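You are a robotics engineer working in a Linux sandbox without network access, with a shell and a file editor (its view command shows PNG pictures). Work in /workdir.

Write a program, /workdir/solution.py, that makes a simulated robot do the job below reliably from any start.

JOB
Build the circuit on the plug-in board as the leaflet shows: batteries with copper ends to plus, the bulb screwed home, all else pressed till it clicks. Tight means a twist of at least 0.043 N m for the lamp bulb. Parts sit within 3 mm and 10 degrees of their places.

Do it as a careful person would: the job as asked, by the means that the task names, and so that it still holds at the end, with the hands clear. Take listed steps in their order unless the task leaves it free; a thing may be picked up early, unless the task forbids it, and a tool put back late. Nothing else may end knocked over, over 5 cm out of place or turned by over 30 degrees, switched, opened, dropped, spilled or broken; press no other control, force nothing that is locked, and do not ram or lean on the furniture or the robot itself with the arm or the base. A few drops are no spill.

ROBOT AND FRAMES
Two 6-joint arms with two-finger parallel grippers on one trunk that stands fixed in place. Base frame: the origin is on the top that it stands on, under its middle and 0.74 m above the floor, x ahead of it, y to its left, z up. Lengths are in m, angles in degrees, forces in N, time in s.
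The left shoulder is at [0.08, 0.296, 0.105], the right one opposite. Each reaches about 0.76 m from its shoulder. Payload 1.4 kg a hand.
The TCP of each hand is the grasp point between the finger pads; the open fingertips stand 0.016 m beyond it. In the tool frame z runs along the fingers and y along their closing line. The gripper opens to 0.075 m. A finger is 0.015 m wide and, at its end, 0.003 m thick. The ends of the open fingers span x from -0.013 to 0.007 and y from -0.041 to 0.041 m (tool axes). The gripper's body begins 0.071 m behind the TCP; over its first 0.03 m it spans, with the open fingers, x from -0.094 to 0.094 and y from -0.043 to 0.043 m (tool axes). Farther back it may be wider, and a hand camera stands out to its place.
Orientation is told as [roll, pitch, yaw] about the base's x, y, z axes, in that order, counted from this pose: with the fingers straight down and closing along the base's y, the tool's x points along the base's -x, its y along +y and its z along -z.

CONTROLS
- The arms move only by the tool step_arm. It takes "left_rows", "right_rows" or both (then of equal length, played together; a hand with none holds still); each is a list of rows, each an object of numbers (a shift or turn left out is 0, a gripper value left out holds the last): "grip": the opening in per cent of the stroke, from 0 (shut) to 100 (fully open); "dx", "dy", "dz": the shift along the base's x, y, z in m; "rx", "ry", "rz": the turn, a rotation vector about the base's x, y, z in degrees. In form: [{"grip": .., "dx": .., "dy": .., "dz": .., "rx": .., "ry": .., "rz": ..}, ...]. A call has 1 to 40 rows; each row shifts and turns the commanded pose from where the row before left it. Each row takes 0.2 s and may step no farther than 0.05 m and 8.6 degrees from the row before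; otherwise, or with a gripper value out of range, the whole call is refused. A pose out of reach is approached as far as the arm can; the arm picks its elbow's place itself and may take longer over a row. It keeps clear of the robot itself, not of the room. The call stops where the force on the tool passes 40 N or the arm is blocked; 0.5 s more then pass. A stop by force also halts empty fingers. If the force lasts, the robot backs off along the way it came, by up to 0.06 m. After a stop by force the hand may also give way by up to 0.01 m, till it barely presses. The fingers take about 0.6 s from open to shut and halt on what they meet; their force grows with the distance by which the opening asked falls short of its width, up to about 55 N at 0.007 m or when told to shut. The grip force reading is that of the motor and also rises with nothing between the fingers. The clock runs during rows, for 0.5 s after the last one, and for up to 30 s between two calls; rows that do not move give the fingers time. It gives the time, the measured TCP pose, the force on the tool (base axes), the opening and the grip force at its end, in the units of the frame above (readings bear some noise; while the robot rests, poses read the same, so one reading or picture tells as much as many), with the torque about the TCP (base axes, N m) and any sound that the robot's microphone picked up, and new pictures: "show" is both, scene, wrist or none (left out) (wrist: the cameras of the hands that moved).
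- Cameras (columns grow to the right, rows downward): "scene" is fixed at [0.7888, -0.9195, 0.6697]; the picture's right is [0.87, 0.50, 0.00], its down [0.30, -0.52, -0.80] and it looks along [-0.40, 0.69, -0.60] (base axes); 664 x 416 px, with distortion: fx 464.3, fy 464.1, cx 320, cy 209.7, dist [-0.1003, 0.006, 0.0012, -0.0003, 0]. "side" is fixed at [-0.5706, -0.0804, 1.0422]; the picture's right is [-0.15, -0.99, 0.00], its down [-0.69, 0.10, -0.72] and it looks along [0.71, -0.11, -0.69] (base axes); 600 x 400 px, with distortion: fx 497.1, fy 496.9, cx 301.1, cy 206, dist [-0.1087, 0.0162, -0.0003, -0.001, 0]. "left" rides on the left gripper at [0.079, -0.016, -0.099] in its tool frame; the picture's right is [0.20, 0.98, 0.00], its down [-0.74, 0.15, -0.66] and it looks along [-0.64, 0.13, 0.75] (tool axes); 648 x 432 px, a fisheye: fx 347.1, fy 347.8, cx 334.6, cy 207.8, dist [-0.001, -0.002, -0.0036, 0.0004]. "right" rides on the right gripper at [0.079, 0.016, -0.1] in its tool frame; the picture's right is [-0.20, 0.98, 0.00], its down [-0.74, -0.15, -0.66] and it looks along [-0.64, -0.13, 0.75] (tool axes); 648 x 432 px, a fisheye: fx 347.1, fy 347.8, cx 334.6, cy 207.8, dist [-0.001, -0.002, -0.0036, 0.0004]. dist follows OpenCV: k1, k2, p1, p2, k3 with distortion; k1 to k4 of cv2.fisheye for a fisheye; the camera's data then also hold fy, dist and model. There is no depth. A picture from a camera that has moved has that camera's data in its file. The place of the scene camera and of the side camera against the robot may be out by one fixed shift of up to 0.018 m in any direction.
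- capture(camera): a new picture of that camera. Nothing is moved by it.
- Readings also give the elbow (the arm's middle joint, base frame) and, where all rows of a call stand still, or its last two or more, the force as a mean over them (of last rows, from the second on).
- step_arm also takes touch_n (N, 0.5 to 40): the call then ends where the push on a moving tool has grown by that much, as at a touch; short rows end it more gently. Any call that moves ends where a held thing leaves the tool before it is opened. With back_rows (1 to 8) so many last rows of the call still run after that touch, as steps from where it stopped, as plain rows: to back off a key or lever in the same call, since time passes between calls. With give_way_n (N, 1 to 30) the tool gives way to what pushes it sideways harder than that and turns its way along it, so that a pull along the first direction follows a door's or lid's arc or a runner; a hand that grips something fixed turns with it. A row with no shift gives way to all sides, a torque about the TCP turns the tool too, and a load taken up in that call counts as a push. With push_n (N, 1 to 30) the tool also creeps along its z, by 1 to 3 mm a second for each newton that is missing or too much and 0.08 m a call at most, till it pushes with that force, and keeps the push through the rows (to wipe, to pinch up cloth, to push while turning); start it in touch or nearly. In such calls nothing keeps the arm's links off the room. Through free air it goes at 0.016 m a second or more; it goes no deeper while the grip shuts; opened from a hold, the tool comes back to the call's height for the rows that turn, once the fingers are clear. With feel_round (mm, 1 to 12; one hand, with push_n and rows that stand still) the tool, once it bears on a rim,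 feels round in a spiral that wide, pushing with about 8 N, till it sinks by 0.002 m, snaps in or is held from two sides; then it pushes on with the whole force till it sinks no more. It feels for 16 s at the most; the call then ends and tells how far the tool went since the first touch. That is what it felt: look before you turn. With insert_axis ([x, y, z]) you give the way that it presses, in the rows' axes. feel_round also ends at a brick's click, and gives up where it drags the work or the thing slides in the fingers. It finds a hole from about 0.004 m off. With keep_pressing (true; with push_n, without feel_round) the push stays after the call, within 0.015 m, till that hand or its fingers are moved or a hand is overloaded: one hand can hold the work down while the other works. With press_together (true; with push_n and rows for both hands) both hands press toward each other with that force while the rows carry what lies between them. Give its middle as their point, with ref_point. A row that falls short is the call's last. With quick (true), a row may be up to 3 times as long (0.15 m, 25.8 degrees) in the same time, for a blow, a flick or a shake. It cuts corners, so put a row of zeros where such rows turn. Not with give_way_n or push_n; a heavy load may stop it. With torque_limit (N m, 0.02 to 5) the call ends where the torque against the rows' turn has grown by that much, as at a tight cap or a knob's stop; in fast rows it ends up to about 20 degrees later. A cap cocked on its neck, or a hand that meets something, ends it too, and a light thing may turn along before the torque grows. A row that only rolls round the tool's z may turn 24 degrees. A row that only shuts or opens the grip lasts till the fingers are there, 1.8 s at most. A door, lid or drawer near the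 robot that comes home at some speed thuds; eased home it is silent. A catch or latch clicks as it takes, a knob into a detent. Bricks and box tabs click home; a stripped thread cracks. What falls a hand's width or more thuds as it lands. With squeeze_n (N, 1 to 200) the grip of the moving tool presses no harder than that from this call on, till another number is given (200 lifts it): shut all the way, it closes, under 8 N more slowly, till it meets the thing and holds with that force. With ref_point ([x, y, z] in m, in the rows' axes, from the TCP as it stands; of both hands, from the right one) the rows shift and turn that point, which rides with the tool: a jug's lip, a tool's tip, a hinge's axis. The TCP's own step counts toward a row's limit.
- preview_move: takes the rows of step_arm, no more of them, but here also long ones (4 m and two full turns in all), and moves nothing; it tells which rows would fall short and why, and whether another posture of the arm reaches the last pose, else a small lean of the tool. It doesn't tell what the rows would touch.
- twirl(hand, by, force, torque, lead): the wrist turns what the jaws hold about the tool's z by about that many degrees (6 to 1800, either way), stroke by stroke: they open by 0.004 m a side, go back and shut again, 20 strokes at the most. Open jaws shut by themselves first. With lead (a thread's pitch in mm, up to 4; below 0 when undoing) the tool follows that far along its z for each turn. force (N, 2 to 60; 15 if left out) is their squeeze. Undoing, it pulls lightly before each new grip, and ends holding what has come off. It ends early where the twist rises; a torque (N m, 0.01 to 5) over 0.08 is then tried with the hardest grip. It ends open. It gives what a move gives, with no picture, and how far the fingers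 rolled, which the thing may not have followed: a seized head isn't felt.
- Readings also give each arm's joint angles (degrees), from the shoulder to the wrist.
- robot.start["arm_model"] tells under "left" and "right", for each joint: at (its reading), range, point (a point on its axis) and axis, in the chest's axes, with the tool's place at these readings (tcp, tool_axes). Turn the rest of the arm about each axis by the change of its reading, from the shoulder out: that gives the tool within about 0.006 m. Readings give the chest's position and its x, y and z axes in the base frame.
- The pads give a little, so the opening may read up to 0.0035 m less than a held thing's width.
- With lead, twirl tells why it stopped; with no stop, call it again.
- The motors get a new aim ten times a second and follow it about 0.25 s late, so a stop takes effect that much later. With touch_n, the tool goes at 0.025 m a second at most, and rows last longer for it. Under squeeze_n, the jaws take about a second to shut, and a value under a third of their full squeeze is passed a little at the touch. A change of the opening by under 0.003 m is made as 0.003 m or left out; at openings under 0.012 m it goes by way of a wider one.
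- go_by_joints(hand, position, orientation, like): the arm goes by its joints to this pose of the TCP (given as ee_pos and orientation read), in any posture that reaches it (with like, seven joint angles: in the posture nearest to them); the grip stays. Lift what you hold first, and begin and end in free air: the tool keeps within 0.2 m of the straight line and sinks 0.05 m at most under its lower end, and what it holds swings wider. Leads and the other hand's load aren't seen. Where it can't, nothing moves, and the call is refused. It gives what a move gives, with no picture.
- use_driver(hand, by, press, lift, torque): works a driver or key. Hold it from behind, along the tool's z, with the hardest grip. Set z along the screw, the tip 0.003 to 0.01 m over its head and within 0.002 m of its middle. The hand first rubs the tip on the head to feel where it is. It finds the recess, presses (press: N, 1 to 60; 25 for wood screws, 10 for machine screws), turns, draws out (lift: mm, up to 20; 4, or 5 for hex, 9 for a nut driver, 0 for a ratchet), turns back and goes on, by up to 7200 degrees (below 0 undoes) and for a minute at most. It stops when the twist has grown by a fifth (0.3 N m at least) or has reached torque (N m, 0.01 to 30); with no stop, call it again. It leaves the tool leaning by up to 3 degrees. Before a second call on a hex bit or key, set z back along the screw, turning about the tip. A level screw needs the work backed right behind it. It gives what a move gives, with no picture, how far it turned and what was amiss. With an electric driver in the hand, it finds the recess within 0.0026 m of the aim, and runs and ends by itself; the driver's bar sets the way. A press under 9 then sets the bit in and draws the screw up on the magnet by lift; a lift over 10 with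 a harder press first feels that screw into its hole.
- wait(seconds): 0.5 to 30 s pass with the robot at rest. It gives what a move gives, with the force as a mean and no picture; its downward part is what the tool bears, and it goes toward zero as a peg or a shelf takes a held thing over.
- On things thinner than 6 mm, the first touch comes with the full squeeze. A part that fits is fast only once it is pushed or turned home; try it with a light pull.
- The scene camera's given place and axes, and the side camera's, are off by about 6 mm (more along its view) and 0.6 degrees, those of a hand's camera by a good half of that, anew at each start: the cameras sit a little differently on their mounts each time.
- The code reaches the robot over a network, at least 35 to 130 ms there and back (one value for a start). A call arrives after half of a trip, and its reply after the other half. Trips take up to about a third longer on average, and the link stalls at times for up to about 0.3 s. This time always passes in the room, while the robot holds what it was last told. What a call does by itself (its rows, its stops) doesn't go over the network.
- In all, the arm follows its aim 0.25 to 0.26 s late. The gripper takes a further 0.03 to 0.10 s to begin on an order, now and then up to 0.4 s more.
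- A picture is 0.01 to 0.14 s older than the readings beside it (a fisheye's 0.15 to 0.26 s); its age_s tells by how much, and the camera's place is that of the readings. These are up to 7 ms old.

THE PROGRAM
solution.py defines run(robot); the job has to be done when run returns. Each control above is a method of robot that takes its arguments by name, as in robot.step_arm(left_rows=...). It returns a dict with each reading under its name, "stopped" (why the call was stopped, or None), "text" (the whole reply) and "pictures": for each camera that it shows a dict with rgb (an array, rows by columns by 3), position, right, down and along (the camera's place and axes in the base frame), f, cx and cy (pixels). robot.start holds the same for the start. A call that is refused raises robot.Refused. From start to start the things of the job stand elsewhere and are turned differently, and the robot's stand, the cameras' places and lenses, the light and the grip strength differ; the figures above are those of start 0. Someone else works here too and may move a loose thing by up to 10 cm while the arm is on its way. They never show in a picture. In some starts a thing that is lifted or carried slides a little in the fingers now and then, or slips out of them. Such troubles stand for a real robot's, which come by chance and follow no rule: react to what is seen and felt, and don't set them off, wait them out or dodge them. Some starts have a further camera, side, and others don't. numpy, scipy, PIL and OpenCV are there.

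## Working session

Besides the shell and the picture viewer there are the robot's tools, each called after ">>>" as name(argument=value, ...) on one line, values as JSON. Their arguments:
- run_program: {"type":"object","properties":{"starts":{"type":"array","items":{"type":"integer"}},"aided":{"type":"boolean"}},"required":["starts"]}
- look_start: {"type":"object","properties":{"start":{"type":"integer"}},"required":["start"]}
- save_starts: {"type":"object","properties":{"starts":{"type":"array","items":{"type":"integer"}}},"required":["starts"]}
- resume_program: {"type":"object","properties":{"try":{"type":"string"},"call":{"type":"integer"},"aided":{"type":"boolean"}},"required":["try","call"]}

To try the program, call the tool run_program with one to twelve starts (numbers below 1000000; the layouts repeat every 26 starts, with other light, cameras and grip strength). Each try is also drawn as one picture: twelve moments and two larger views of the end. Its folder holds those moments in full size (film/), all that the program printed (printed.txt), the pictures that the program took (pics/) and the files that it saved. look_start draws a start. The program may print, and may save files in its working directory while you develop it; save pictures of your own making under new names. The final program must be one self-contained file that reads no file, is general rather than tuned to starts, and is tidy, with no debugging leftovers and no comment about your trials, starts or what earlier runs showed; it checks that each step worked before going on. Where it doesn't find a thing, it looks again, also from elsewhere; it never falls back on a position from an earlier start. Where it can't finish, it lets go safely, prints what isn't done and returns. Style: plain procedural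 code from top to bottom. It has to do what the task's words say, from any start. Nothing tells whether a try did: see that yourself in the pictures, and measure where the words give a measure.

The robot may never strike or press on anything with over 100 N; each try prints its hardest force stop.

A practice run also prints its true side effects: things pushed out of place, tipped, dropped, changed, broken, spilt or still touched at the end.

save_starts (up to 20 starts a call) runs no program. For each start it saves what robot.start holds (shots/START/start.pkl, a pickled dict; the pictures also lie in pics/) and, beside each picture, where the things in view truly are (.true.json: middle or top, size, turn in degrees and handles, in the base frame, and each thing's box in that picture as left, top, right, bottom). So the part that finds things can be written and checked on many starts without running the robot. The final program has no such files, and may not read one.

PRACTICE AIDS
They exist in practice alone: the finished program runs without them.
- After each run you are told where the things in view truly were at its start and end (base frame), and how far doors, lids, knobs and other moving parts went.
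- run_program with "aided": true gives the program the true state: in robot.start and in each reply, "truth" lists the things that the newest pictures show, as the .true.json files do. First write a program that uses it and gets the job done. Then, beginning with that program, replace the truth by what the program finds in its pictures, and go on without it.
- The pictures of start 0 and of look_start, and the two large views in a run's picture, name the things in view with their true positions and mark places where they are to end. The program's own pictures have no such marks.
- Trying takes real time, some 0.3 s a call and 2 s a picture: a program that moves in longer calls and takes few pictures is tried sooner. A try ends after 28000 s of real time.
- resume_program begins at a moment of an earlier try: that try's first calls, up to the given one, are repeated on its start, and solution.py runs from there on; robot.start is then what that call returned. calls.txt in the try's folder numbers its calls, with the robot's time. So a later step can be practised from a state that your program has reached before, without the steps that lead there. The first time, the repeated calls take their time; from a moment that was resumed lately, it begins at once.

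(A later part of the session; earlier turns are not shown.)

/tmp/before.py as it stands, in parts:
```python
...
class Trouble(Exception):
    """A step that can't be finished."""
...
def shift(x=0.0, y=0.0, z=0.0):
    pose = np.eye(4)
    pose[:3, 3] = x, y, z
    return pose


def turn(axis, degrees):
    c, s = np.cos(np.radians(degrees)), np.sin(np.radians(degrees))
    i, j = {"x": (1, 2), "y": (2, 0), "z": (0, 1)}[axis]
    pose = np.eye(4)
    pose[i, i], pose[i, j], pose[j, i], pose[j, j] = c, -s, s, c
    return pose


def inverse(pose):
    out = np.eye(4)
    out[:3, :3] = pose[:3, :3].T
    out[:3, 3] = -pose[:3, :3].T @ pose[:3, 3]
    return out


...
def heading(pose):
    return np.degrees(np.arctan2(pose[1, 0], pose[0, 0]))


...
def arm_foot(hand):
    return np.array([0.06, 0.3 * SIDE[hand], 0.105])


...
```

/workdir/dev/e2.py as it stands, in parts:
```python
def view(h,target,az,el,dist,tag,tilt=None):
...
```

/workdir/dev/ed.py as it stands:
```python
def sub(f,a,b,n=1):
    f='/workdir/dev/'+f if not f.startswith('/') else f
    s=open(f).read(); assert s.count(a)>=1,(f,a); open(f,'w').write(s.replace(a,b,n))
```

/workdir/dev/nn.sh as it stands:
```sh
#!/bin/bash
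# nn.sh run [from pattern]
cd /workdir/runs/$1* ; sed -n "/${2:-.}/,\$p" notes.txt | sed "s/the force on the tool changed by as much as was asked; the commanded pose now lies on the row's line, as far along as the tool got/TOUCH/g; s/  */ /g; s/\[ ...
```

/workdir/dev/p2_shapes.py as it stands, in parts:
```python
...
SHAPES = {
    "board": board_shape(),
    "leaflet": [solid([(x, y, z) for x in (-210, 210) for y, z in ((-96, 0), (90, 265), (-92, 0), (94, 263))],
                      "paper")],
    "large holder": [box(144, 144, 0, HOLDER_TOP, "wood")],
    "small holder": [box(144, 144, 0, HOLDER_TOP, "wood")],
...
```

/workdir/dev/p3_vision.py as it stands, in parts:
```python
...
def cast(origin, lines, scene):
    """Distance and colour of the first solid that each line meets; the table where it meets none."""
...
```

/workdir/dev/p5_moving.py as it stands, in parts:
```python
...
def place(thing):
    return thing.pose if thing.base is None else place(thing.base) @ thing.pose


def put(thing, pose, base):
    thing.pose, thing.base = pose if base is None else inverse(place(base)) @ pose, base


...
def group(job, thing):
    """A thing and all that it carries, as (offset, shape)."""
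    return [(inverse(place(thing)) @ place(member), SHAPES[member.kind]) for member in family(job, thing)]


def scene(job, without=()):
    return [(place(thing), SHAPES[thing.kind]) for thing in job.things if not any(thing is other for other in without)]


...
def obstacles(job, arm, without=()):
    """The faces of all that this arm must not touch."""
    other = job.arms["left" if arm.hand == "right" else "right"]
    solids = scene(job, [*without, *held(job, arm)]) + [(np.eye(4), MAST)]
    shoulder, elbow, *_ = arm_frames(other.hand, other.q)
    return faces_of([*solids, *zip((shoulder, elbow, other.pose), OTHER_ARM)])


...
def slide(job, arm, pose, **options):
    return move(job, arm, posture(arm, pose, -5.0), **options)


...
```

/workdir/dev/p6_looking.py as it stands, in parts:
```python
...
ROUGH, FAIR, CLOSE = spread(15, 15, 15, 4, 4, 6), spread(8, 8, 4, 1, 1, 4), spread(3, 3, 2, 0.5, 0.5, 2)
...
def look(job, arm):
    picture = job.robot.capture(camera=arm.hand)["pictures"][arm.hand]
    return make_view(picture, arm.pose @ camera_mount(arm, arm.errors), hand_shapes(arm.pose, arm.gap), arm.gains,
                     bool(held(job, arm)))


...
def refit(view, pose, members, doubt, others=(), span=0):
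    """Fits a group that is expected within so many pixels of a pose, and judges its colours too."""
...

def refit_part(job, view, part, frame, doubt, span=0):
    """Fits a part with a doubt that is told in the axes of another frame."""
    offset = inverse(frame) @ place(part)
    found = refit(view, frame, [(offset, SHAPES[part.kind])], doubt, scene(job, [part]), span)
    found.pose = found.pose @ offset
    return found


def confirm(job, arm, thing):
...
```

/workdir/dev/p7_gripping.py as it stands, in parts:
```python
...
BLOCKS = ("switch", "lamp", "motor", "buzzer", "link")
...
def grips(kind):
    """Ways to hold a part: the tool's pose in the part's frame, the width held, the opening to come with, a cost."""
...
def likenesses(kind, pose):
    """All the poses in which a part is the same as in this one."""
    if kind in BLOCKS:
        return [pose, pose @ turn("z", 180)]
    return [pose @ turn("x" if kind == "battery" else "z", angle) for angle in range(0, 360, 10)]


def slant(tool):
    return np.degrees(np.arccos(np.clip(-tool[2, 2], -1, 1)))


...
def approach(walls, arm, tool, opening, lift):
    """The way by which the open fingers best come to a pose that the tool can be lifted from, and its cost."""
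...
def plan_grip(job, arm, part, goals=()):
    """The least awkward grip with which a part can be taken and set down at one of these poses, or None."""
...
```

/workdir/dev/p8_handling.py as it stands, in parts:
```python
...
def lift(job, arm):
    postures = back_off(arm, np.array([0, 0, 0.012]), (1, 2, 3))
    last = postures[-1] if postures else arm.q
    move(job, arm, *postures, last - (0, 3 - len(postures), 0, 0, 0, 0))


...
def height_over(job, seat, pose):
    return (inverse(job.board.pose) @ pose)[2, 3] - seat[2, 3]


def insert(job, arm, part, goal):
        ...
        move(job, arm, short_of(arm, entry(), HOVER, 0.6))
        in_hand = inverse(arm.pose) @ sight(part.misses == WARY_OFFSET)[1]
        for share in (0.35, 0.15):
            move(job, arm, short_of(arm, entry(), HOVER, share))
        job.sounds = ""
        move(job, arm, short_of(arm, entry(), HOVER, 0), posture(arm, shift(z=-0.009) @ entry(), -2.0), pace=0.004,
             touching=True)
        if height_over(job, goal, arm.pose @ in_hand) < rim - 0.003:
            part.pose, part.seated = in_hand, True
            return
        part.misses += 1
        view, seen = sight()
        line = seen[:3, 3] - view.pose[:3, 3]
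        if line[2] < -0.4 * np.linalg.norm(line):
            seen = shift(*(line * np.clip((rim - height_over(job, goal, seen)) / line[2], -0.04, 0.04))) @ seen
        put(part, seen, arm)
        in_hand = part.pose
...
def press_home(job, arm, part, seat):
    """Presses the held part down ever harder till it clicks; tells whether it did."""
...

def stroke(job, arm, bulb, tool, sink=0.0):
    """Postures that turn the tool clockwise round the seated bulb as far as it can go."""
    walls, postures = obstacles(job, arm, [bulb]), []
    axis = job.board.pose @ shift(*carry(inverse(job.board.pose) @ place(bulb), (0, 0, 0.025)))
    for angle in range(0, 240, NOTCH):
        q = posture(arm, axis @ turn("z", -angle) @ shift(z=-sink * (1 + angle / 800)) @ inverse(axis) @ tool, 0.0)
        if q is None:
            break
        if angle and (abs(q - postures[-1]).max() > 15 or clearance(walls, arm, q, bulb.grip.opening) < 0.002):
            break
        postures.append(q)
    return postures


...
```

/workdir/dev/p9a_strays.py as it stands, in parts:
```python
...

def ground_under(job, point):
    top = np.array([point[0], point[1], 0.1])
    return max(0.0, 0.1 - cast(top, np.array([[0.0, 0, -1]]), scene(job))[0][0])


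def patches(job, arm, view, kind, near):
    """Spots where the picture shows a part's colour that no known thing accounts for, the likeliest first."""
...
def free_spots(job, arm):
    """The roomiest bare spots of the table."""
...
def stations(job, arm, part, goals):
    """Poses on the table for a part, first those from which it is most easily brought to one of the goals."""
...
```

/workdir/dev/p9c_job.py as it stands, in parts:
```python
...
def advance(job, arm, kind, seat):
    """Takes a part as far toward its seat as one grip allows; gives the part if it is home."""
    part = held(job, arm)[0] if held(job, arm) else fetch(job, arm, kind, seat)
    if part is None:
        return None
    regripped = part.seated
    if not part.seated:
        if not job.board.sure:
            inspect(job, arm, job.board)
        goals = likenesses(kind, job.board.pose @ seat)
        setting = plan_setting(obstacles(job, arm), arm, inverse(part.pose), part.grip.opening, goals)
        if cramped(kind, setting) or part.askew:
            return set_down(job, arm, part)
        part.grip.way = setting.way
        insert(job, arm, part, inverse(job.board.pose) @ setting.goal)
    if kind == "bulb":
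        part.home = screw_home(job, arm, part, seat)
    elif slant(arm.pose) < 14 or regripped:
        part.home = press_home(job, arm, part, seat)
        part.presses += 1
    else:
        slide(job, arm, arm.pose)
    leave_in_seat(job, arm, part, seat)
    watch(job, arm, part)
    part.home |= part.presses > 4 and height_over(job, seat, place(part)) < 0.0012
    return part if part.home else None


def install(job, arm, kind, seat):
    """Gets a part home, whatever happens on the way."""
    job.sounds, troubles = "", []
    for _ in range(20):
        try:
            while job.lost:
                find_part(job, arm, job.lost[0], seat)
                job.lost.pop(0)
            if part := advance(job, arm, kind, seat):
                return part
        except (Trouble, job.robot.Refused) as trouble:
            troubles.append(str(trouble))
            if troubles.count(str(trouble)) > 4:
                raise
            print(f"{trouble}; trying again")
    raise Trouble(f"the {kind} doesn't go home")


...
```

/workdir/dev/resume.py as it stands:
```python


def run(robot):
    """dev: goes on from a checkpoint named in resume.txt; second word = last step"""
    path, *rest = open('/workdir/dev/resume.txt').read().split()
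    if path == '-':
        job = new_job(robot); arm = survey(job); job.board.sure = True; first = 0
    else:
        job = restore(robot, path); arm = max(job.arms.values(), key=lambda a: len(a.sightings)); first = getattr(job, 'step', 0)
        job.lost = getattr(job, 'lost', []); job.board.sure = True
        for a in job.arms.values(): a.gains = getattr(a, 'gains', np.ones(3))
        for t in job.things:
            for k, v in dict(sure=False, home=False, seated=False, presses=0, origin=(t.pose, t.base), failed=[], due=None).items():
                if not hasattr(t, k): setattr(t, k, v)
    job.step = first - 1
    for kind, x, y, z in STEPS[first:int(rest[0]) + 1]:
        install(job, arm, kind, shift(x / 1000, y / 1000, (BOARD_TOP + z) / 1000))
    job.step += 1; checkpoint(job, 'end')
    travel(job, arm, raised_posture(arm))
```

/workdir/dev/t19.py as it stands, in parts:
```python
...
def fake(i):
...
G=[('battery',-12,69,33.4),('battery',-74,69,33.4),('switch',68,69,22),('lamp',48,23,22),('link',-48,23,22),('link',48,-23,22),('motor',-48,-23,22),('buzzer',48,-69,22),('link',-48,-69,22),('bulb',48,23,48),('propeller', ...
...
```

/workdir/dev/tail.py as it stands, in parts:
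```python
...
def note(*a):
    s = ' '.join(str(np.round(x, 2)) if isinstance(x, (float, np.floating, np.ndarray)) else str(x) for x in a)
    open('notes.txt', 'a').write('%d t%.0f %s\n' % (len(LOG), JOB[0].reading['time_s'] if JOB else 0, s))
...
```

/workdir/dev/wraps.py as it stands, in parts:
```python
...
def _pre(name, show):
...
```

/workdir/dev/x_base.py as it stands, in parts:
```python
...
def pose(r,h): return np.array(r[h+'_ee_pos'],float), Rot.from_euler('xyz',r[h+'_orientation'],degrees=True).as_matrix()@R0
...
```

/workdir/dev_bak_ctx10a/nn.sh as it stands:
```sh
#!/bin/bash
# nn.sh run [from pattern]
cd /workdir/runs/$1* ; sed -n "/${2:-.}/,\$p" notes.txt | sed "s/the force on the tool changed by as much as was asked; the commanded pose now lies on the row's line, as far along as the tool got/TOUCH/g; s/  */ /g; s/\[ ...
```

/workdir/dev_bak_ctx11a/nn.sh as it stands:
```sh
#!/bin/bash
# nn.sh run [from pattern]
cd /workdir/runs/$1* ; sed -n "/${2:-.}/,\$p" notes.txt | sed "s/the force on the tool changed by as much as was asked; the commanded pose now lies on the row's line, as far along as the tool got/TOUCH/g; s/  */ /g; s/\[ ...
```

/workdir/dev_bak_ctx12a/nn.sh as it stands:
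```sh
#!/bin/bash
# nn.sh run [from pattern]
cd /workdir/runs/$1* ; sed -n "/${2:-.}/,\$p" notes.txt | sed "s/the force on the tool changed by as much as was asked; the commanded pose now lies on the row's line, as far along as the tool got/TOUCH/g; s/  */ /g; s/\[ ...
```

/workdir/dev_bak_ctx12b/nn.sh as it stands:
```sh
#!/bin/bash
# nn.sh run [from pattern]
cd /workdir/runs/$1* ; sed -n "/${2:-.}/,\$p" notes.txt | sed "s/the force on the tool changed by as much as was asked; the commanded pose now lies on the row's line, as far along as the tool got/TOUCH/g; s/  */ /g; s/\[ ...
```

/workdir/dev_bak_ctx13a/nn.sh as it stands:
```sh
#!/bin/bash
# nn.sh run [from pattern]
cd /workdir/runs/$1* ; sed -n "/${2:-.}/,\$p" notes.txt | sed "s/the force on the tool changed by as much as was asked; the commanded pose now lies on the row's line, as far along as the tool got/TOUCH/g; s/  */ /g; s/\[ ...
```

```bash
cd /workdir/dev; python - <<'E'
from ed import sub
sub('p9a_strays.py','''def ground_under(job, point):
    top = np.array([point[0], point[1], 0.1])
    return max(0.0, 0.1 - cast(top, np.array([[0.0, 0, -1]]), scene(job))[0][0])


''','')
sub('p6_looking.py','''def refit_part(job, view, part, frame, doubt, span=0):''','''def ground_under(job, point, without=()):
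    top = np.array([point[0], point[1], 0.1])
    return max(0.0, 0.1 - cast(top, np.array([[0.0, 0, -1]]), scene(job, without))[0][0])


def settled(job, view, battery, pose):
    """Moves a lying battery's pose along the line of sight, which its glossy outline tells badly, onto the ground."""
    eye, middle = view.pose[:3, 3], pose[:3, 3]
    height = ground_under(job, middle, [battery]) + SHAPES["battery"][0].width / 2
    if abs(pose[2, 0]) > 0.2 or abs(middle[2] - height) > 0.007:
        return pose
    return shift(*(eye + (middle - eye) * (height - eye[2]) / (middle[2] - eye[2]))) @ turn("z", heading(pose))


def refit_part(job, view, part, frame, doubt, span=0):''')
sub('p6_looking.py','''    found.pose = found.pose @ offset
''','''    found.pose = found.pose @ offset
    if part.kind == "battery" and part.base is None:
        found.pose = settled(job, view, part, found.pose)
''')
sub('p8_handling.py','part.pose, part.seated = in_hand, True','part.pose, part.seated, part.presses = in_hand, True, 0')
sub('p8_handling.py','''def stroke(job, arm, bulb, tool, sink=0.0):''','''def comes_out(job, arm):
    """Pulls lightly at the held part; tells whether it leaves the board, and else lowers it again."""
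    start = arm.pose
    slide(job, arm, shift(z=0.014) @ start)
    board = refit(look(job, arm), job.board.pose, group(job, job.board), ROUGH).pose
    if (inverse(board) @ arm.pose - inverse(job.board.pose) @ start)[2, 3] > 0.008:
        return True
    slide(job, arm, start, pace=0.004)
    return False


def stroke(job, arm, bulb, tool, sink=0.0):''')
sub('p9c_job.py','''    elif slant(arm.pose) < 14 or regripped:
        part.home = press_home(job, arm, part, seat)
        part.presses += 1
''','''    elif part.presses >= 2 and comes_out(job, arm):
        part.seated, part.askew = False, kind == "battery"
        lift(job, arm)
        raise Trouble(f"the {kind} didn't click and has been taken out")
    elif slant(arm.pose) < 14 or regripped:
        part.presses += 1
        part.home = press_home(job, arm, part, seat) or part.presses > 4  # by then it has stood three pulls
''')
sub('p9c_job.py','''    part.home |= part.presses > 4 and height_over(job, seat, place(part)) < 0.0012
''','')
E
grep -n "step0\|step1\b\|step2\b" ../runs/041_start468/notes.txt ../runs/041_start486/notes.txt ../runs/041_start484/notes.txt; sed -n 1,200p p9c_job.py | sed -n 40,72p
```

```text
../runs/041_start468/notes.txt:39:37 t92 checkpoint step0
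../runs/041_start468/notes.txt:70:73 t140 checkpoint step1
../runs/041_start468/notes.txt:121:126 t239 checkpoint step2
../runs/041_start486/notes.txt:44:41 t90 checkpoint step0
../runs/041_start486/notes.txt:67:66 t132 checkpoint step1
../runs/041_start486/notes.txt:106:105 t186 checkpoint step2
../runs/041_start484/notes.txt:34:28 t71 checkpoint step0
../runs/041_start484/notes.txt:57:52 t103 checkpoint step1
../runs/041_start484/notes.txt:76:72 t128 checkpoint step2

def advance(job, arm, kind, seat):
    """Takes a part as far toward its seat as one grip allows; gives the part if it is home."""
    part = held(job, arm)[0] if held(job, arm) else fetch(job, arm, kind, seat)
    if part is None:
        return None
    regripped = part.seated
    if not part.seated:
        if not job.board.sure:
            inspect(job, arm, job.board)
        goals = likenesses(kind, job.board.pose @ seat)
        setting = plan_setting(obstacles(job, arm), arm, inverse(part.pose), part.grip.opening, goals)
        if cramped(kind, setting) or part.askew:
            return set_down(job, arm, part)
        part.grip.way = setting.way
        insert(job, arm, part, inverse(job.board.pose) @ setting.goal)
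    if kind == "bulb":
        part.home = screw_home(job, arm, part, seat)
    elif part.presses >= 2 and comes_out(job, arm):
        part.seated, part.askew = False, kind == "battery"
        lift(job, arm)
        raise Trouble(f"the {kind} didn't click and has been taken out")
    elif slant(arm.pose) < 14 or regripped:
        part.presses += 1
        part.home = press_home(job, arm, part, seat) or part.presses > 4  # by then it has stood three pulls
    else:
        slide(job, arm, arm.pose)
    leave_in_seat(job, arm, part, seat)
    watch(job, arm, part)
    return part if part.home else None


def install(job, arm, kind, seat):
```

```bash
cd /workdir/dev; sed -i 's/    for _ in range(20):\n        try/XX/' p9c_job.py; python - <<'E'
from ed import sub
sub('p9c_job.py','    for _ in range(20):\n        try:','    for _ in range(30):\n        try:')
E
cat > inj.py <<'E'


INJ = {0: (-0.005, 0, 0.0055), 1: (0.005, 0, 0.0055), 2: (0.003, 0, 0.0055)}
_insert = insert
def insert(job, arm, part, goal):
    if job.step in INJ:
        note('INJECT'); goal = shift(*INJ.pop(job.step)) @ goal
    _insert(job, arm, part, goal)
E
cat >> wraps.py <<'E'
_pre('comes_out', lambda job, arm: (lambda r: (r, 'F', np.array(job.reading[arm.hand + '_force']))))
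E
echo "041_start484/cp_step0.pkl 2" > resume.txt; cat p[0-9]*_*.py resume.py inj.py tail.py > ../solution.py; python -m py_compile ../solution.py; sed -n 26,30p ../runs/041_start484/calls.txt
```

```text
26 62.0 s capture
27 70.7 s step_arm
28 70.8 s capture
29 72.6 s step_arm
30 72.7 s capture
```

>>> resume_program(try="041_start484", call=28)

```text
start 484: the program ran to its end; ended at 1488 s after 699 calls; force stops 1, the hardest at 40 N; side effects: none; picture: runs/043_start484/film.png
truly, at the start (base frame, m): circuit board middle [0.34, 0.288, 0.02], turned -147.0 degrees; battery middle [0.099, -0.032, 0.023], turned -153.0 degrees; battery middle [0.119, -0.071, 0.023], turned -153.0 degrees; switch block middle [0.111, 0.131, 0.035], turned -145.0 degrees; link block middle [0.496, 0.441, 0.03], turned -148.0 degrees; lamp block middle [0.176, 0.177, 0.036], turned -145.0 degrees; motor block middle [0.579, 0.44, 0.048], turned -148.0 degrees; link block middle [0.222, 0.111, 0.03], turned -145.0 degrees; link block middle [0.157, 0.065, 0.03], turned -145.0 degrees; buzzer block middle [0.543, 0.365, 0.035], turned -148.0 degrees; lamp bulb middle [0.62, 0.608, 0.03], turned -140.0 degrees; toy propeller middle [0.651, 0.563, 0.023], turned -140.0 degrees; small block holder middle [0.549, 0.421, 0.013], turned -148.0 degrees; battery holder middle [0.108, -0.051, 0.011], turned -153.0 degrees; leaflet middle [0.488, 0.01, 0.133], turned -135.0 degrees; large block holder middle [0.166, 0.121, 0.013], turned -145.0 degrees
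truly, at the end (base frame, m): circuit board middle [0.34, 0.287, 0.02], turned -147.0 degrees; battery middle [0.441, 0.269, 0.033], turned -147.0 degrees; battery middle [0.388, 0.236, 0.033], turned -147.0 degrees; switch block middle [0.432, 0.522, 0.011], turned 180.0 degrees; link block middle [0.495, 0.441, 0.03], turned -149.0 degrees; lamp block middle [0.176, 0.177, 0.036], turned -145.0 degrees; motor block middle [0.579, 0.44, 0.048], turned -148.0 degrees; link block middle [0.222, 0.111, 0.03], turned -145.0 degrees; link block middle [0.157, 0.065, 0.03], turned -145.0 degrees; buzzer block middle [0.543, 0.365, 0.035], turned -148.0 degrees; lamp bulb middle [0.62, 0.608, 0.03], turned -140.0 degrees; toy propeller middle [0.651, 0.563, 0.023], turned -140.0 degrees; small block holder middle [0.549, 0.421, 0.013], turned -148.0 degrees; bulb holder middle [0.643, 0.58, 0.011], turned -140.0 degrees
the battery didn't click and has been taken out; trying again
the switch isn't where it was; trying again
Traceback (most recent call last):
  File "solution.py", line 2063, in run
    try: _run(_Proxy(robot))
         ~~~~^^^^^^^^^^^^^^^
  File "solution.py", line 1996, in run
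    install(job, arm, kind, shift(x / 1000, y / 1000, (BOARD_TOP + z) / 1000))
    ~~~~~~~^^^^^^^^^^^^^^^^^^^^^^^^^^^^^^^^^^^^^^^^^^^^^^^^^^^^^^^^^^^^^^^^^^^
  File "<string>", line 6, in w
  File "solution.py", line 1931, in install
    raise Trouble(f"the {kind} doesn't go home")
<run_path>.Trouble: the switch doesn't go home

calls 700 pics 170 real 2028 cpu 445
```

```bash
cd /workdir/dev; ./nn.sh 043 . 135 | grep -v "follow\|plan_grip\|learn" | head -150
```

```text
0 t71 checkpoint step0
5 t80 refit_part battery [0.05 -0.06 -0.49 -0.06 0.13 -0.18] 0.67 106 0.88
7 t82 refit_part battery [0.23 0.28 -1.19 -0.08 0.17 0.46] 0.68 118 0.65
9 t84 take battery gap 13.1 miss [0.09 0. 0.53 0. 0.04 0. ]
10 t86 INJECT
12 t89 refit_part battery F [-0.32 0.55 -0.25 -0. 0.01 0. ] 0.67 69 0.38
14 t90 refit_part battery F [-0.28 0.38 -0.31 0. 0.01 0. ] 0.69 68 0.38
17 t94 move insert z 55.12 sl 0.35 n 2 F [-0.5 -0.4 0.7] T [-0.02 0.02 0.01]
17 t94 insert battery slant 0.35 [-4.37 0.14 11. 0.09 0.07 0.23] F [-0.5 -0.4 0.7]
18 t94 ! play<move<w<press_home {'heard': 'snap'}
18 t96 move press_home z 40.58 sl 0.59 n 1 F [0.4 -0.8 12.4] T [-0.01 -0.13 0.03]
19 t97 press_home battery True [-2.48 -1.02 -0. ] turn [0.17 0.68 0.1 ] F [1.6 -1. -0.3]
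22 t99 refit_part battery [-0.18 0.48 1.98 0.01 -0.03 0.85] 0.46 103 0.91
22 t99 advance True
22 t99 install battery DONE
22 t99 checkpoint step1
25 t104 refit_part battery [-0.6 -0.34 0.77 -0.02 0.09 0.57] 0.72 107 0.88
27 t105 refit_part battery [-0.63 0.02 0.39 -0.01 0.01 0.03] 0.72 118 0.71
29 t108 take battery gap 13.0 miss [1.25 -0. 0.22 -0. 0.18 0. ]
30 t109 INJECT
32 t113 refit_part battery F [0.3 0.48 -0.25 -0. -0.02 -0. ] 0.76 70 0.39
34 t115 refit_part battery F [0.24 0.45 -0.2 -0. -0.02 -0. ] 0.69 68 0.32
37 t118 move insert z 55.75 sl 0.32 n 2 F [4.8 -0.6 3.9] T [0.02 0.06 0.01]
37 t118 insert battery slant 0.32 [4.34 0. 11.09 0.04 0.04 0.41] F [4.8 -0.6 3.9]
38 t120 move press_home z 44.65 sl 0.31 n 1 F [1.6 0.5 14.6] T [0.02 -0.09 0.03]
39 t121 move press_home z 43.94 sl 0.21 n 1 F [0.8 1.4 21.9] T [-0.07 -0.1 0.02]
40 t122 move press_home z 41.83 sl 0.18 n 1 F [-2.3 -0.3 26.6] T [-0.04 -0.18 0.01]
41 t123 move press_home z 37.51 sl 0.95 n 1 F [0.3 -0.7 31.8] T [0.01 -0.06 -0.04]
42 t124 press_home battery False [3.95 1.23 2. ] turn [-0.26 -0.15 0.5 ] F [3.5 -0.2 0.4]
45 t127 refit_part battery [0.05 0.11 0.69 0. -0.02 0.4 ] 0.41 102 0.71
45 t127 advance False
48 t129 refit_part battery [-0. 0.12 0.24 -0. -0.01 0.25] 0.37 98 0.76
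50 t130 refit_part battery [-0.09 0.24 0.03 0.01 -0.01 0.56] 0.29 108 0.69
52 t133 take battery gap 13.1 miss [1.34 0. -0.88 0. 0.22 0. ]
53 t134 move press_home z 46.47 sl 0.46 n 1 F [-2.5 -0.9 13.1] T [0.11 -0.26 0.02]
54 t135 move press_home z 45.27 sl 0.55 n 1 F [-0.1 1.2 22.2] T [0.04 -0.08 0.03]
55 t136 move press_home z 43.36 sl 0.88 n 1 F [-2.2 0.2 28.3] T [-0.01 -0.24 0.03]
56 t137 move press_home z 39.44 sl 1.51 n 1 F [-2.1 0.2 31.3] T [-0.03 -0.21 0.01]
57 t139 press_home battery False [-0.66 -0.36 2.19] turn [-0.14 0.04 0.1 ] F [-2.8 0.4 0.6]
60 t141 refit_part battery [-0.32 0.81 2.85 -0.03 0.04 -0.23] 0.32 106 0.75
60 t141 advance False
63 t143 refit_part battery [-0.52 0.79 0.92 -0.02 0.02 -0.31] 0.35 98 0.75
65 t145 refit_part battery [-0.67 0.92 0.94 -0.04 0.04 -0.86] 0.28 106 0.71
67 t148 take battery gap 13.1 miss [0.42 -0. -0.01 0. 0.15 0. ]
69 t149 comes_out True F [-1.5 0.5 -0.5]
70 t151 advance Trouble: the battery didn't click and has been taken out
76 t161 set_down battery [432.74 519.02 9.99]
76 t161 advance False
78 t163 patches battery wrist 1 [434. 524. 0.]
80 t164 patches battery wrist 1 [433. 524. 0.]
82 t167 refit_part battery [-0.49 2.58 0.21 0.89 -1.7 -8.17] 0.61 76 0.96
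82 t167 refit_part battery [-0.2 2.67 0.01 0.86 -1.51 -7.45] 0.62 76 0.95
82 t167 refit_part battery [-0.09 0.11 0. 0. 0. -0.67] 0.97 78 0.9
82 t167 refit_part battery [-0.13 0.07 0. 0. 0. -0.8 ] 0.97 78 0.9
82 t167 refit_part battery [-0.19 0.02 0. 0. 0. -1.15] 0.97 78 0.9
82 t167 refit_part battery [-0.33 -0.17 0. 0. 0. -0.46] 0.97 78 0.9
82 t167 identify battery True [430.18 517.03 6.9 ] tilt 0.0 None
85 t171 refit_part battery [0.74 -1.79 0. 0. 0. 2.13] 0.68 107 0.91
87 t173 refit_part battery [-0.5 0.02 0. 0. 0. 1.23] 0.73 121 0.85
90 t176 take battery gap 13.1 miss [0.82 0. 0.66 0. 0.16 0. ]
93 t181 refit_part battery F [-0.58 0.22 -0.62 0. 0.01 0. ] 0.71 65 0.41
95 t182 refit_part battery F [-0.71 0.37 -0.6 0. 0.01 0. ] 0.69 65 0.36
98 t186 move insert z 49.83 sl 0.47 n 2 F [-0.6 -0.2 -0.3] T [0.02 -0.04 0.04]
98 t186 insert battery slant 0.47 [-1.28 -0.16 5.98 0.23 0.27 0.29] F [-0.6 -0.2 -0.3]
99 t186 ! play<move<w<press_home {'heard': 'snap'}
99 t187 move press_home z 42.92 sl 0.32 n 1 F [0.7 -0.1 10.6] T [0.02 0.05 0.04]
100 t189 press_home battery True [-0.53 1.3 -0. ] turn [-0.19 0.12 -0.2 ] F [8.2 0.2 0.2]
103 t192 refit_part battery [-0.05 0.27 1.9 -0. 0.02 0.52] 0.54 102 0.93
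103 t192 advance True
103 t192 install battery DONE
103 t192 checkpoint step2
108 t200 refit_part switch [-0.45 -0.3 -0.44 -0.06 0.04 -1.04] 0.83 173 0.73
110 t202 refit_part switch [-0.77 -0.46 -1.22 -0.06 0. -1.06] 0.74 191 0.57
112 t204 take switch gap 21.2 miss [0.33 0. 1.39 0. 0.19 0. ]
113 t206 INJECT
115 t212 refit_part switch F [0.06 0.47 0.03 -0.01 -0.01 0.01] 0.79 144 0.51
117 t214 refit_part switch F [-0.04 0.67 0.2 -0.01 -0. 0.01] 0.78 143 0.43
120 t218 move insert z 52.75 sl 0.37 n 2 F [0.8 0.6 2. ] T [0.02 0. 0. ]
120 t218 insert switch slant 0.37 [2.22 0.35 11.98 0.1 0.11 -0.24] F [0.8 0.6 2. ]
121 t219 move press_home z 51.55 sl 0.33 n 1 F [2. -0.2 22.9] T [0.07 0.12 -0.01]
122 t220 move press_home z 48.96 sl 0.44 n 1 F [0.4 0.6 27.6] T [0.12 -0.03 0.05]
123 t221 move press_home z 46.85 sl 0.69 n 1 F [0.3 1.4 32.4] T [0.14 -0.25 0.04]
124 t221 ! play<move<w<press_home {'stopped': 'stopped in row 2 (left hand): the force on the tool passed its limit at 40 N (the readin
124 t222 move press_home z 53.0 sl 1.64 n 1 F [-0.4 0.1 1.5] T [-0.01 0.09 0.02]
125 t222 ! play<move<w<slide {'stops so far': '1, the hardest at 40 N'}
125 t223 press_home switch False [6.59 -2.67 11.6 ] turn [-0.32 0.73 -0.1 ] F [-1.3 1.8 11. ]
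126 t223 ! play<open_to<let_go<leave_in_seat {'stops so far': '1, the hardest at 40 N'}
127 t224 ! play<move<w<let_go {'stops so far': '1, the hardest at 40 N'}
128 t226 refit_part switch [-1.33 1.55 -2.26 -0.46 -0.45 -0.65] 0.43 198 0.46
128 t226 advance False
129 t226 ! play<open_to<take<w {'stops so far': '1, the hardest at 40 N'}
130 t227 ! play<move<w<travel {'stops so far': '1, the hardest at 40 N'}
131 t228 refit_part switch [-2.37 1.52 -3.85 -0.45 -0.51 -0.48] 0.56 171 0.88
132 t228 ! play<move<w<take {'stops so far': '1, the hardest at 40 N'}
133 t230 refit_part switch [-2.6 1.34 1.08 -0.07 -0.93 -0.54] 0.64 194 0.65
134 t230 ! play<move<w<take {'stops so far': '1, the hardest at 40 N'}
135 t232 ! play<take<w<fetch {'stops so far': '1, the hardest at 40 N'}
135 t233 take switch gap 21.2 miss [0.26 0. 0.75 0. 0.1 0. ]
136 t233 ! play<move<w<press_home {'stops so far': '1, the hardest at 40 N'}
136 t234 move press_home z 45.97 sl 0.59 n 1 F [2.4 0.1 18.7] T [-0.1 0.37 0.03]
137 t234 ! play<move<w<press_home {'stops so far': '1, the hardest at 40 N'}
137 t235 move press_home z 44.67 sl 0.65 n 1 F [0.4 0.8 26. ] T [-0.02 0.07 0.01]
138 t235 ! play<move<w<press_home {'stops so far': '1, the hardest at 40 N'}
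138 t236 move press_home z 41.35 sl 0.88 n 1 F [2.4 1.5 31.5] T [-0.11 0.08 0.01]
139 t236 ! play<move<w<press_home {'stops so far': '1, the hardest at 40 N'}
139 t237 move press_home z 40.94 sl 0.9 n 1 F [-1.4 0.7 35.7] T [-0.04 -0.35 0.04]
140 t237 ! play<move<w<slide {'stops so far': '1, the hardest at 40 N'}
140 t238 press_home switch False [0.98 1.03 6.3 ] turn [-0.48 -0.16 0.2 ] F [0.8 0.1 4.3]
141 t238 ! play<open_to<let_go<leave_in_seat {'stops so far': '1, the hardest at 40 N'}
142 t240 ! play<move<w<let_go {'stops so far': '1, the hardest at 40 N'}
143 t241 detect board wrist [339.98 283.11 0.16] -147.58 share 0.65 1441 col 0.66
143 t241 refit_part switch [0.04 -0.18 -2.13 0.03 0.02 0.02] 0.03 184 0.31
143 t241 advance False
144 t241 ! play<open_to<take<w {'stops so far': '1, the hardest at 40 N'}
145 t246 ! play<move<w<travel {'stops so far': '1, the hardest at 40 N'}
146 t247 refit_part switch [-0. 0. -0.01 -0. -0. -0. ] 0.0 172 0.03
146 t247 absent switch True 0.69
146 t247 take Trouble: the switch isn't where it was
146 t247 advance Trouble: the switch isn't where it was
147 t247 ! play<move<w<travel {'stops so far': '1, the hardest at 40 N'}
148 t250 patches switch wrist 3 [302. 204. 22.] [620. -221. 0.] [437. 406. 0.]
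149 t250 ! play<move<w<travel {'stops so far': '1, the hardest at 40 N'}
150 t252 patches switch wrist 2 [301. 206. 22.] [254. 142. 0.]
150 t252 refit_part switch [0.03 0.05 -0.01 0. -0. -0.06] 0.02 104 0.06
150 t252 refit_part switch [0.02 0.02 -0. 0. -0. -0.04] 0.01 101 0.04
151 t252 ! play<move<w<travel {'stops so far': '1, the hardest at 40 N'}
152 t261 refit_part switch [1.29 -0.63 0.3 -0.13 -0.44 -0.15] 0.57 131 0.96
152 t261 refit_part switch [1.1 -0.8 0.27 -0.35 -0.36 -0.3 ] 0.57 130 0.96
152 t261 refit_part switch [0.32 -1.12 -0.38 1.89 0.32 0.11] 0.6 128 0.96
152 t261 refit_part switch [0.13 -1.26 -0.25 1.28 0.44 -0.08] 0.59 128 0.96
152 t261 refit_part switch [0.11 -1.33 -0.22 0.98 0.35 -0.14] 0.59 128 0.96
152 t261 identify switch True [305.9 197.57 31.34] tilt 90.2 None
153 t261 ! play<open_to<take<w {'stops so far': '1, the hardest at 40 N'}
154 t273 ! play<move<w<travel {'stops so far': '1, the hardest at 40 N'}
155 t275 refit_part switch [0.48 -0.04 -1.03 3.38 2.64 -0.09] 0.57 175 0.98
156 t275 ! play<move<w<take {'stops so far': '1, the hardest at 40 N'}
157 t277 refit_part switch [-0.89 0.37 -0.02 1.35 -0.34 0.79] 0.57 192 0.91
158 t277 ! play<move<w<take {'stops so far': '1, the hardest at 40 N'}
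159 t278 ! play<take<w<turn_over {'stops so far': '1, the hardest at 40 N'}
159 t280 take switch gap 49.3 miss [0.3 -0. -0.55 -0. 0.19 -0. ]
160 t280 ! play<move<w<lift {'stops so far': '1, the hardest at 40 N'}
161 t281 ! play<move<w<travel {'stops so far': '1, the hardest at 40 N'}
162 t287 ! play<move<w<set_down {'stops so far': '1, the hardest at 40 N'}
163 t288 ! play<move<w<slide {'stops so far': '1, the hardest at 40 N'}
164 t290 ! play<move<w<slide {'stops so far': '1, the hardest at 40 N'}
165 t291 ! play<open_to<let_go<set_down {'stops so far': '1, the hardest at 40 N'}
166 t292 ! play<move<w<let_go {'stops so far': '1, the hardest at 40 N'}
166 t293 set_down switch [432.23 528.18 11.63]
166 t293 advance False
167 t293 ! play<move<w<travel {'stops so far': '1, the hardest at 40 N'}
```

```bash
cd /workdir/dev; ./nn.sh 043 "^167 " 135 | grep -E "plan_grip|identify|take|set_down|insert|Trouble" | grep -v "stops so far" | head -40
```

```text
172 t306 identify switch True [433.65 528.43 12.27] tilt 91.9 None
180 t326 take switch gap 49.3 miss [2.08 0. -0.4 0. 0.05 0. ]
187 t340 set_down switch [204.95 -9.58 16.95]
193 t352 identify switch True [204.76 -10.29 13.45] tilt 92.14 None
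200 t373 take switch gap 49.1 miss [0.45 0. 0.16 -0. 0.33 0. ]
207 t387 set_down switch [431.65 528.51 12.32]
213 t398 identify switch True [433.78 528.38 10.97] tilt 90.6 None
220 t420 take switch gap 49.1 miss [-1.12 0. -0.76 0. 0.02 0. ]
227 t434 set_down switch [205.75 -13.97 12.95]
233 t444 identify switch True [206.4 -13.36 14.16] tilt 91.29 None
240 t462 take switch gap 49.1 miss [-0.63 0. -1.18 0. -0.08 -0. ]
247 t476 set_down switch [429.05 529.1 12.51]
253 t490 identify switch True [431.8 527.77 10.62] tilt 89.73 None
261 t512 take switch gap 49.1 miss [0.26 0. 0.75 -0. 0.34 0. ]
268 t526 set_down switch [205.1 -12.34 14.03]
274 t535 identify switch True [206.18 -13.94 13.69] tilt 91.93 None
281 t554 take switch gap 49.1 miss [-0.48 -0. 0.74 0. 0. 0. ]
288 t569 set_down switch [430.7 528.97 11.6 ]
294 t580 identify switch True [433.09 528.89 10.56] tilt 90.08 None
302 t602 take switch gap 49.3 miss [1.98 0. -1.9 -0. 0.09 -0. ]
309 t616 set_down switch [203.37 -12.87 14.45]
315 t628 identify switch True [203.69 -14.76 12.47] tilt 91.83 None
322 t648 take switch gap 49.1 miss [-1.12 -0. -0.21 -0. -0. 0. ]
329 t663 set_down switch [435.3 531.65 11.73]
335 t676 identify switch True [435.93 532.91 11.02] tilt 89.9 None
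343 t698 take switch gap 49.1 miss [-0.09 -0. 0.92 -0. 0.11 -0. ]
350 t712 set_down switch [203.88 -14.05 13.69]
356 t722 identify switch True [205.09 -14.31 13.31] tilt 90.78 None
363 t740 take switch gap 49.1 miss [-0.63 0. 0.78 0. -0.1 -0. ]
370 t755 set_down switch [432.07 527.92 12.03]
376 t768 identify switch True [434.18 527.3 10.64] tilt 88.56 None
384 t790 take switch gap 49.0 miss [0.37 0. 1.56 0. 0.18 -0. ]
391 t805 set_down switch [203.43 -13.8 14.65]
397 t814 identify switch True [205.07 -14.68 13.62] tilt 93.0 None
404 t833 take switch gap 49.3 miss [-0.51 0. -1.68 -0. -0.08 0. ]
411 t848 set_down switch [431.87 533.61 11.91]
417 t861 identify switch True [433.42 534.47 11.05] tilt 90.73 None
425 t881 take switch gap 49.0 miss [0.2 0. 0.62 0. -0.04 0. ]
432 t895 set_down switch [204.43 -12.68 13.96]
438 t906 identify switch True [204.58 -14.45 12.54] tilt 92.05 None
```

```bash
cd /workdir/dev; cat t19.py | head -50; ls ../runs/043_start484/
```

```text
from t12 import *
class R: pass
def fake(i):
    r=R(); r.start=load(i); job=new_job(r); TP=true_poses(i); job.board=new_thing(job,'board',TP['board'])
    arm=job.arms['left' if TP['board'][1,3]>0 else 'right']
    for a in job.arms.values(): a.q=raised_posture(a); a.pose=tool_pose(a.hand,a.q)
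    new_thing(job,'leaflet',TP['leaflet'] if 'leaflet' in TP else TP['board']@shift(0,.26))
    for k in SEATS:
        if SEATS[k]:
            h=new_thing(job,k,TP[k])
            for (o,_),(p,*_) in zip(stocked(k)[1:],SEATS[k]): new_thing(job,p,o,h)
    return job,arm
G=[('battery',-12,69,33.4),('battery',-74,69,33.4),('switch',68,69,22),('lamp',48,23,22),('link',-48,23,22),('link',48,-23,22),('motor',-48,-23,22),('buzzer',48,-69,22),('link',-48,-69,22),('bulb',48,23,48),('propeller',-48,-23,69)]
if __name__=='__main__':
  for i in range(int(sys.argv[1]),26,2):
    job,arm=fake(i); s='%2d'%i; t0=time.time()
    for k,*g in G:
        g=job.board.pose@shift(*np.array(g)/1e3); goals=likenesses(k,g)
        o=[(b,p) for p in job.things if p.kind==k and not p.home and (b:=plan_grip(job,arm,p,goals))]
        if not o: s+=' %s NONE '%k[:3]; continue
        b,p=min(o,key=lambda x:x[0].cost); w=obstacles(job,arm,[p]); st=plan_setting(w,arm,b.tool,b.opening,goals)
        s+=' %s %2.0f/%2.0f%s'%(k[:3],slant(place(p)@b.tool),slant(st.goal@b.tool),'L' if b.width>.04 else ' ')
        if k=='battery' or b.berth<.012: s+='b%2.0f c%3.0f'%(b.berth*1e3,b.cost)
        put(p,st.goal,job.board); p.home=True
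    print(s,'%.0fs'%(time.time()-t0),flush=True)
cal.pkl
calls.txt
cp_fail.pkl
cp_step0.pkl
cp_step1.pkl
cp_step2.pkl
film
film.png
log.pkl
notes.txt
pics
printed.txt
solution.py
start.pkl
```

```bash
cd /workdir/dev; cat > t96.py <<'E'
# which tilts of the end grip are feasible at each block's seat (earlier parts installed), per layout
from t19 import *
def tilts(job,arm,k,g,part):
    w=obstacles(job,arm,[part]); out={}
    for gr in grips(k):
        if gr.width<.04: continue
        tool=g@gr.tool
        if slant(tool)>66: continue
        a=approach(w,arm,tool,gr.opening,.035)
        if a:
            loc=inverse(job.board.pose)@tool; s=round(np.degrees(np.arctan2(loc[1,2],-loc[2,2]))); cam='u' if (tool[2,0]>0) else 'd'
            out.setdefault(cam,[]).append(s)
    return out
for i in range(int(sys.argv[1]),26,2):
    job,arm=fake(i); s='%2d'%i
    for k,*g in G[:9]:
        g=job.board.pose@shift(*np.array(g)/1e3); p=[p for p in job.things if p.kind==k and not p.home][0]
        if k in BLOCKS:
            o=tilts(job,arm,k,g,p); s+=' | %s '%k[:2]+' '.join('%s%d..%d'%(c,min(o[c]),max(o[c])) if c in o else c+'-' for c in 'ud').ljust(17)
        put(p,g,job.board); p.home=True
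    print(s,flush=True)
E
(python t96.py 0 > /tmp/a0 & python t96.py 1 > /tmp/a1; wait); sort -n /tmp/a0 /tmp/a1
```

```text
 0 | sw u- d0..50         | la u-10..-5 d0..60   | li u-10..-5 d0..60   | li u-15..-5 d0..60   | mo u-15..-5 d0..60   | bu u-20..-5 d0..60   | li u-25..-5 d0..50  
 1 | sw u- d0..50         | la u-10..-5 d0..60   | li u-10..-5 d0..60   | li u-15..-5 d0..60   | mo u-20..-5 d0..60   | bu u-20..-5 d0..60   | li u-25..-5 d0..50  
 2 | sw u- d10..50        | la u- d0..60         | li u-5..-5 d0..60    | li u-10..-5 d0..60   | mo u-10..-5 d0..60   | bu u-15..-5 d0..60   | li u-20..-5 d0..60  
 3 | sw u- d0..50         | la u-10..-5 d0..60   | li u-10..-5 d0..60   | li u-15..-5 d0..60   | mo u-20..-5 d0..60   | bu u-20..-5 d0..60   | li u-25..-5 d0..50  
 4 | sw u- d0..50         | la u-10..-5 d0..60   | li u-15..-5 d0..60   | li u-15..-5 d0..60   | mo u-20..-5 d0..60   | bu u-25..50 d0..60   | li u-30..-5 d0..60  
 5 | sw u- d5..50         | la u- d0..60         | li u-5..-5 d0..60    | li u-10..-5 d0..60   | mo u-10..-5 d0..60   | bu u-15..-5 d0..60   | li u-20..-5 d0..60  
 6 | sw u- d5..50         | la u-5..-5 d0..60    | li u-10..-5 d0..60   | li u-10..-5 d0..60   | mo u-15..-5 d0..60   | bu u-20..-5 d0..60   | li u-20..-5 d0..55  
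 7 | sw u-5..-5 d0..50    | la u-15..-5 d0..60   | li u-15..-5 d0..60   | li u-20..-5 d0..60   | mo u-20..-5 d0..55   | bu u-25..50 d0..60   | li u-30..-5 d0..40  
 8 | sw u-10..-5 d0..50   | la u-20..-5 d0..60   | li u-25..-5 d0..60   | li u-25..50 d0..60   | mo u-30..-5 d0..60   | bu u-35..50 d-5..60  | li u-35..25 d0..55  
 9 | sw u- d5..50         | la u-5..-5 d0..60    | li u-10..-5 d0..60   | li u-10..-5 d0..60   | mo u-15..-5 d0..60   | bu u-15..-5 d0..60   | li u-20..-5 d0..60  
10 | sw u- d0..50         | la u-10..-5 d0..60   | li u-15..-5 d0..60   | li u-15..-5 d0..60   | mo u-20..-5 d0..60   | bu u-25..-5 d0..60   | li u-25..-5 d0..50  
11 | sw u- d10..50        | la u- d0..60         | li u-5..-5 d0..60    | li u-10..-5 d0..60   | mo u-15..-5 d0..60   | bu u-15..-5 d0..60   | li u-20..-5 d0..60  
12 | sw u- d0..50         | la u-10..-5 d0..60   | li u-15..-5 d0..60   | li u-15..-5 d0..60   | mo u-20..-5 d0..60   | bu u-20..50 d0..60   | li u-25..-5 d0..60  
13 | sw u-15..-5 d0..50   | la u-20..-5 d0..60   | li u-15..-5 d0..60   | li u-25..-5 d0..45   | mo u-25..-5 d0..60   | bu u-35..-5 d0..35   | li u-30..50 d0..60  
14 | sw u-15..-5 d0..50   | la u-25..-5 d0..45   | li u-25..-5 d0..45   | li u-30..-5 d0..35   | mo u-30..-5 d0..35   | bu u-35..-5 d0..15   | li u-35..-5 d0..20  
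15 | sw u-10..-5 d0..50   | la u-20..-5 d0..60   | li u-25..-5 d0..60   | li u-25..50 d0..60   | mo u-30..-5 d0..60   | bu u-35..50 d0..60   | li u-35..25 d0..50  
16 | sw u-25..-5 d0..50   | la u-30..35 d0..60   | li u-25..35 d0..60   | li u-30..50 d0..60   | mo u-30..50 d-10..60 | bu u-35..50 d-10..60 | li u-35..50 d-20..60
17 | sw u-5..-5 d0..50    | la u-10..-5 d0..60   | li u-20..-5 d0..60   | li u-20..50 d0..60   | mo u-25..50 d0..60   | bu u-30..50 d0..60   | li u-35..50 d0..60  
18 | sw u- d10..50        | la u- d0..60         | li u-5..-5 d0..60    | li u-10..-5 d0..60   | mo u-15..-5 d0..60   | bu u-15..-5 d0..60   | li u-20..-5 d0..60  
19 | sw u- d10..50        | la u- d0..60         | li u-10..-5 d0..60   | li u-10..-5 d0..60   | mo u-20..-5 d0..60   | bu u-20..50 d0..60   | li u-25..50 d0..60  
20 | sw u-10..-5 d0..50   | la u-20..35 d0..60   | li u-25..-5 d0..60   | li u-25..50 d0..60   | mo u-30..50 d0..60   | bu u-35..50 d-15..60 | li u-35..50 d0..60  
21 | sw u- d5..50         | la u-5..-5 d0..60    | li u-10..-5 d0..60   | li u-15..-5 d0..60   | mo u-20..-5 d0..60   | bu u-20..-5 d0..60   | li u-25..-5 d0..60  
22 | sw u-10..-5 d0..50   | la u-20..-5 d0..60   | li u-15..-5 d0..60   | li u-25..-5 d0..50   | mo u-20..-5 d0..60   | bu u-30..-5 d0..40   | li u-30..50 d0..60  
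23 | sw u- d5..50         | la u-5..-5 d0..60    | li u-10..-5 d0..60   | li u-15..-5 d0..60   | mo u-15..-5 d0..60   | bu u-20..-5 d0..60   | li u-25..-5 d0..60  
24 | sw u- d0..50         | la u-10..-5 d0..60   | li u-10..-5 d0..60   | li u-15..-5 d0..60   | mo u-20..-5 d0..60   | bu u-20..-5 d0..60   | li u-25..-5 d0..45  
25 | sw u- d0..50         | la u-10..-5 d0..60   | li u-10..-5 d0..60   | li u-15..-5 d0..60   | mo u-20..-5 d0..60   | bu u-20..-5 d0..60   | li u-25..-5 d0..55  
```

```bash
cd /workdir/dev; cat > t97.py <<'E'
# is there a station from which a lying block can be taken to its seat?
from t19 import *
for i in range(int(sys.argv[1]),26,2):
    job,arm=fake(i); s='%2d'%i; t0=time.time()
    for n,(k,*g) in enumerate(G[:9]):
        g=job.board.pose@shift(*np.array(g)/1e3); p=[p for p in job.things if p.kind==k and not p.home][0]
        if n in (2,4,6,8):
            put(p,shift(z=-1),None); goals=likenesses(k,g); st=stations(job,arm,p,goals); c=[]
            for x in st[:12]:
                put(p,x,None); gr=plan_grip(job,arm,p,goals)
                if gr: c.append(gr.cost)
            s+=' | %s n%2d best %3.0f'%(k[:2],len(c),min(c,default=999))
        put(p,g,job.board); p.home=True
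    print(s,'r',np.round([np.linalg.norm((x-arm_foot(arm.hand))[:2]) for x in free_spots(job,arm)],2),'%.0fs'%(time.time()-t0),flush=True)
E
export OMP_NUM_THREADS=1; (timeout 560 python t97.py 0 > /tmp/a0 & timeout 560 python t97.py 1 > /tmp/a1; wait); sort -n /tmp/a0 /tmp/a1
```

```text
 0 | sw n 0 best 999 | li n12 best 117 | mo n12 best  90 | li n 0 best 999 r [0.35 0.21 0.45 0.4  0.15] 50s
 1 | sw n 0 best 999 | li n12 best 117 | mo n12 best  90 | li n 0 best 999 r [0.26 0.2  0.34 0.15 0.13] 55s
 2 | sw n 0 best 999 | li n12 best 117 | mo n12 best  90 | li n12 best  90 r [0.25 0.4  0.21 0.33 0.47] 49s
 3 | sw n 0 best 999 | li n12 best 118 | mo n12 best  90 | li n 0 best 999 r [0.22 0.16 0.16 0.51 0.24] 43s
 4 | sw n 0 best 999 | li n12 best 117 | mo n12 best  90 | li n12 best  91 r [0.23 0.18 0.16 0.5  0.52] 39s
 5 | sw n 0 best 999 | li n12 best 117 | mo n12 best  90 | li n12 best  90 r [0.24 0.19 0.43 0.32 0.13] 41s
 6 | sw n 0 best 999 | li n12 best 117 | mo n12 best  90 | li n12 best  90 r [0.23 0.18 0.16 0.49 0.14] 48s
 7 | sw n 0 best 999 | li n12 best 117 | mo n12 best  90 | li n 0 best 999 r [0.21 0.43 0.14 0.5  0.51] 43s
 8 | sw n 0 best 999 | li n12 best 117 | mo n12 best  91 | li n12 best 104 r [0.24 0.37 0.41 0.16 0.49] 47s
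 9 | sw n 0 best 999 | li n12 best 117 | mo n12 best  90 | li n12 best  90 r [0.25 0.22 0.17 0.32 0.16] 58s
10 | sw n 0 best 999 | li n12 best 117 | mo n12 best  90 | li n 0 best 999 r [0.23 0.17 0.37 0.16 0.49] 45s
11 | sw n 0 best 999 | li n12 best 117 | mo n12 best  90 | li n12 best  90 r [0.26 0.22 0.18 0.18 0.34] 57s
12 | sw n 0 best 999 | li n12 best 117 | mo n12 best  90 | li n12 best  90 r [0.26 0.2  0.18 0.36 0.13] 56s
13 | sw n 0 best 999 | li n12 best 117 | mo n12 best  90 | li n12 best  91 r [0.41 0.2  0.49 0.33 0.12] 51s
14 | sw n 0 best 999 | li n 0 best 999 | mo n 0 best 999 | li n 0 best 999 r [0.3  0.44 0.45 0.22 0.5 ] 49s
15 | sw n 0 best 999 | li n12 best 117 | mo n12 best  90 | li n 0 best 999 r [0.44 0.23 0.5  0.15 0.54] 45s
16 | sw n 0 best 999 | li n11 best 119 | mo n12 best  92 | li n12 best  93 r [0.43 0.35 0.47 0.34 0.28] 51s
17 | sw n 0 best 999 | li n12 best 118 | mo n12 best  91 | li n12 best  91 r [0.25 0.18 0.17 0.13 0.31] 58s
18 | sw n 0 best 999 | li n12 best 117 | mo n12 best  90 | li n12 best  91 r [0.25 0.22 0.18 0.17 0.16] 64s
19 | sw n 0 best 999 | li n12 best 117 | mo n12 best  90 | li n12 best  91 r [0.26 0.3  0.22 0.16 0.16] 63s
20 | sw n 0 best 999 | li n12 best 117 | mo n12 best  90 | li n12 best  91 r [0.25 0.43 0.15 0.12 0.36] 45s
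```

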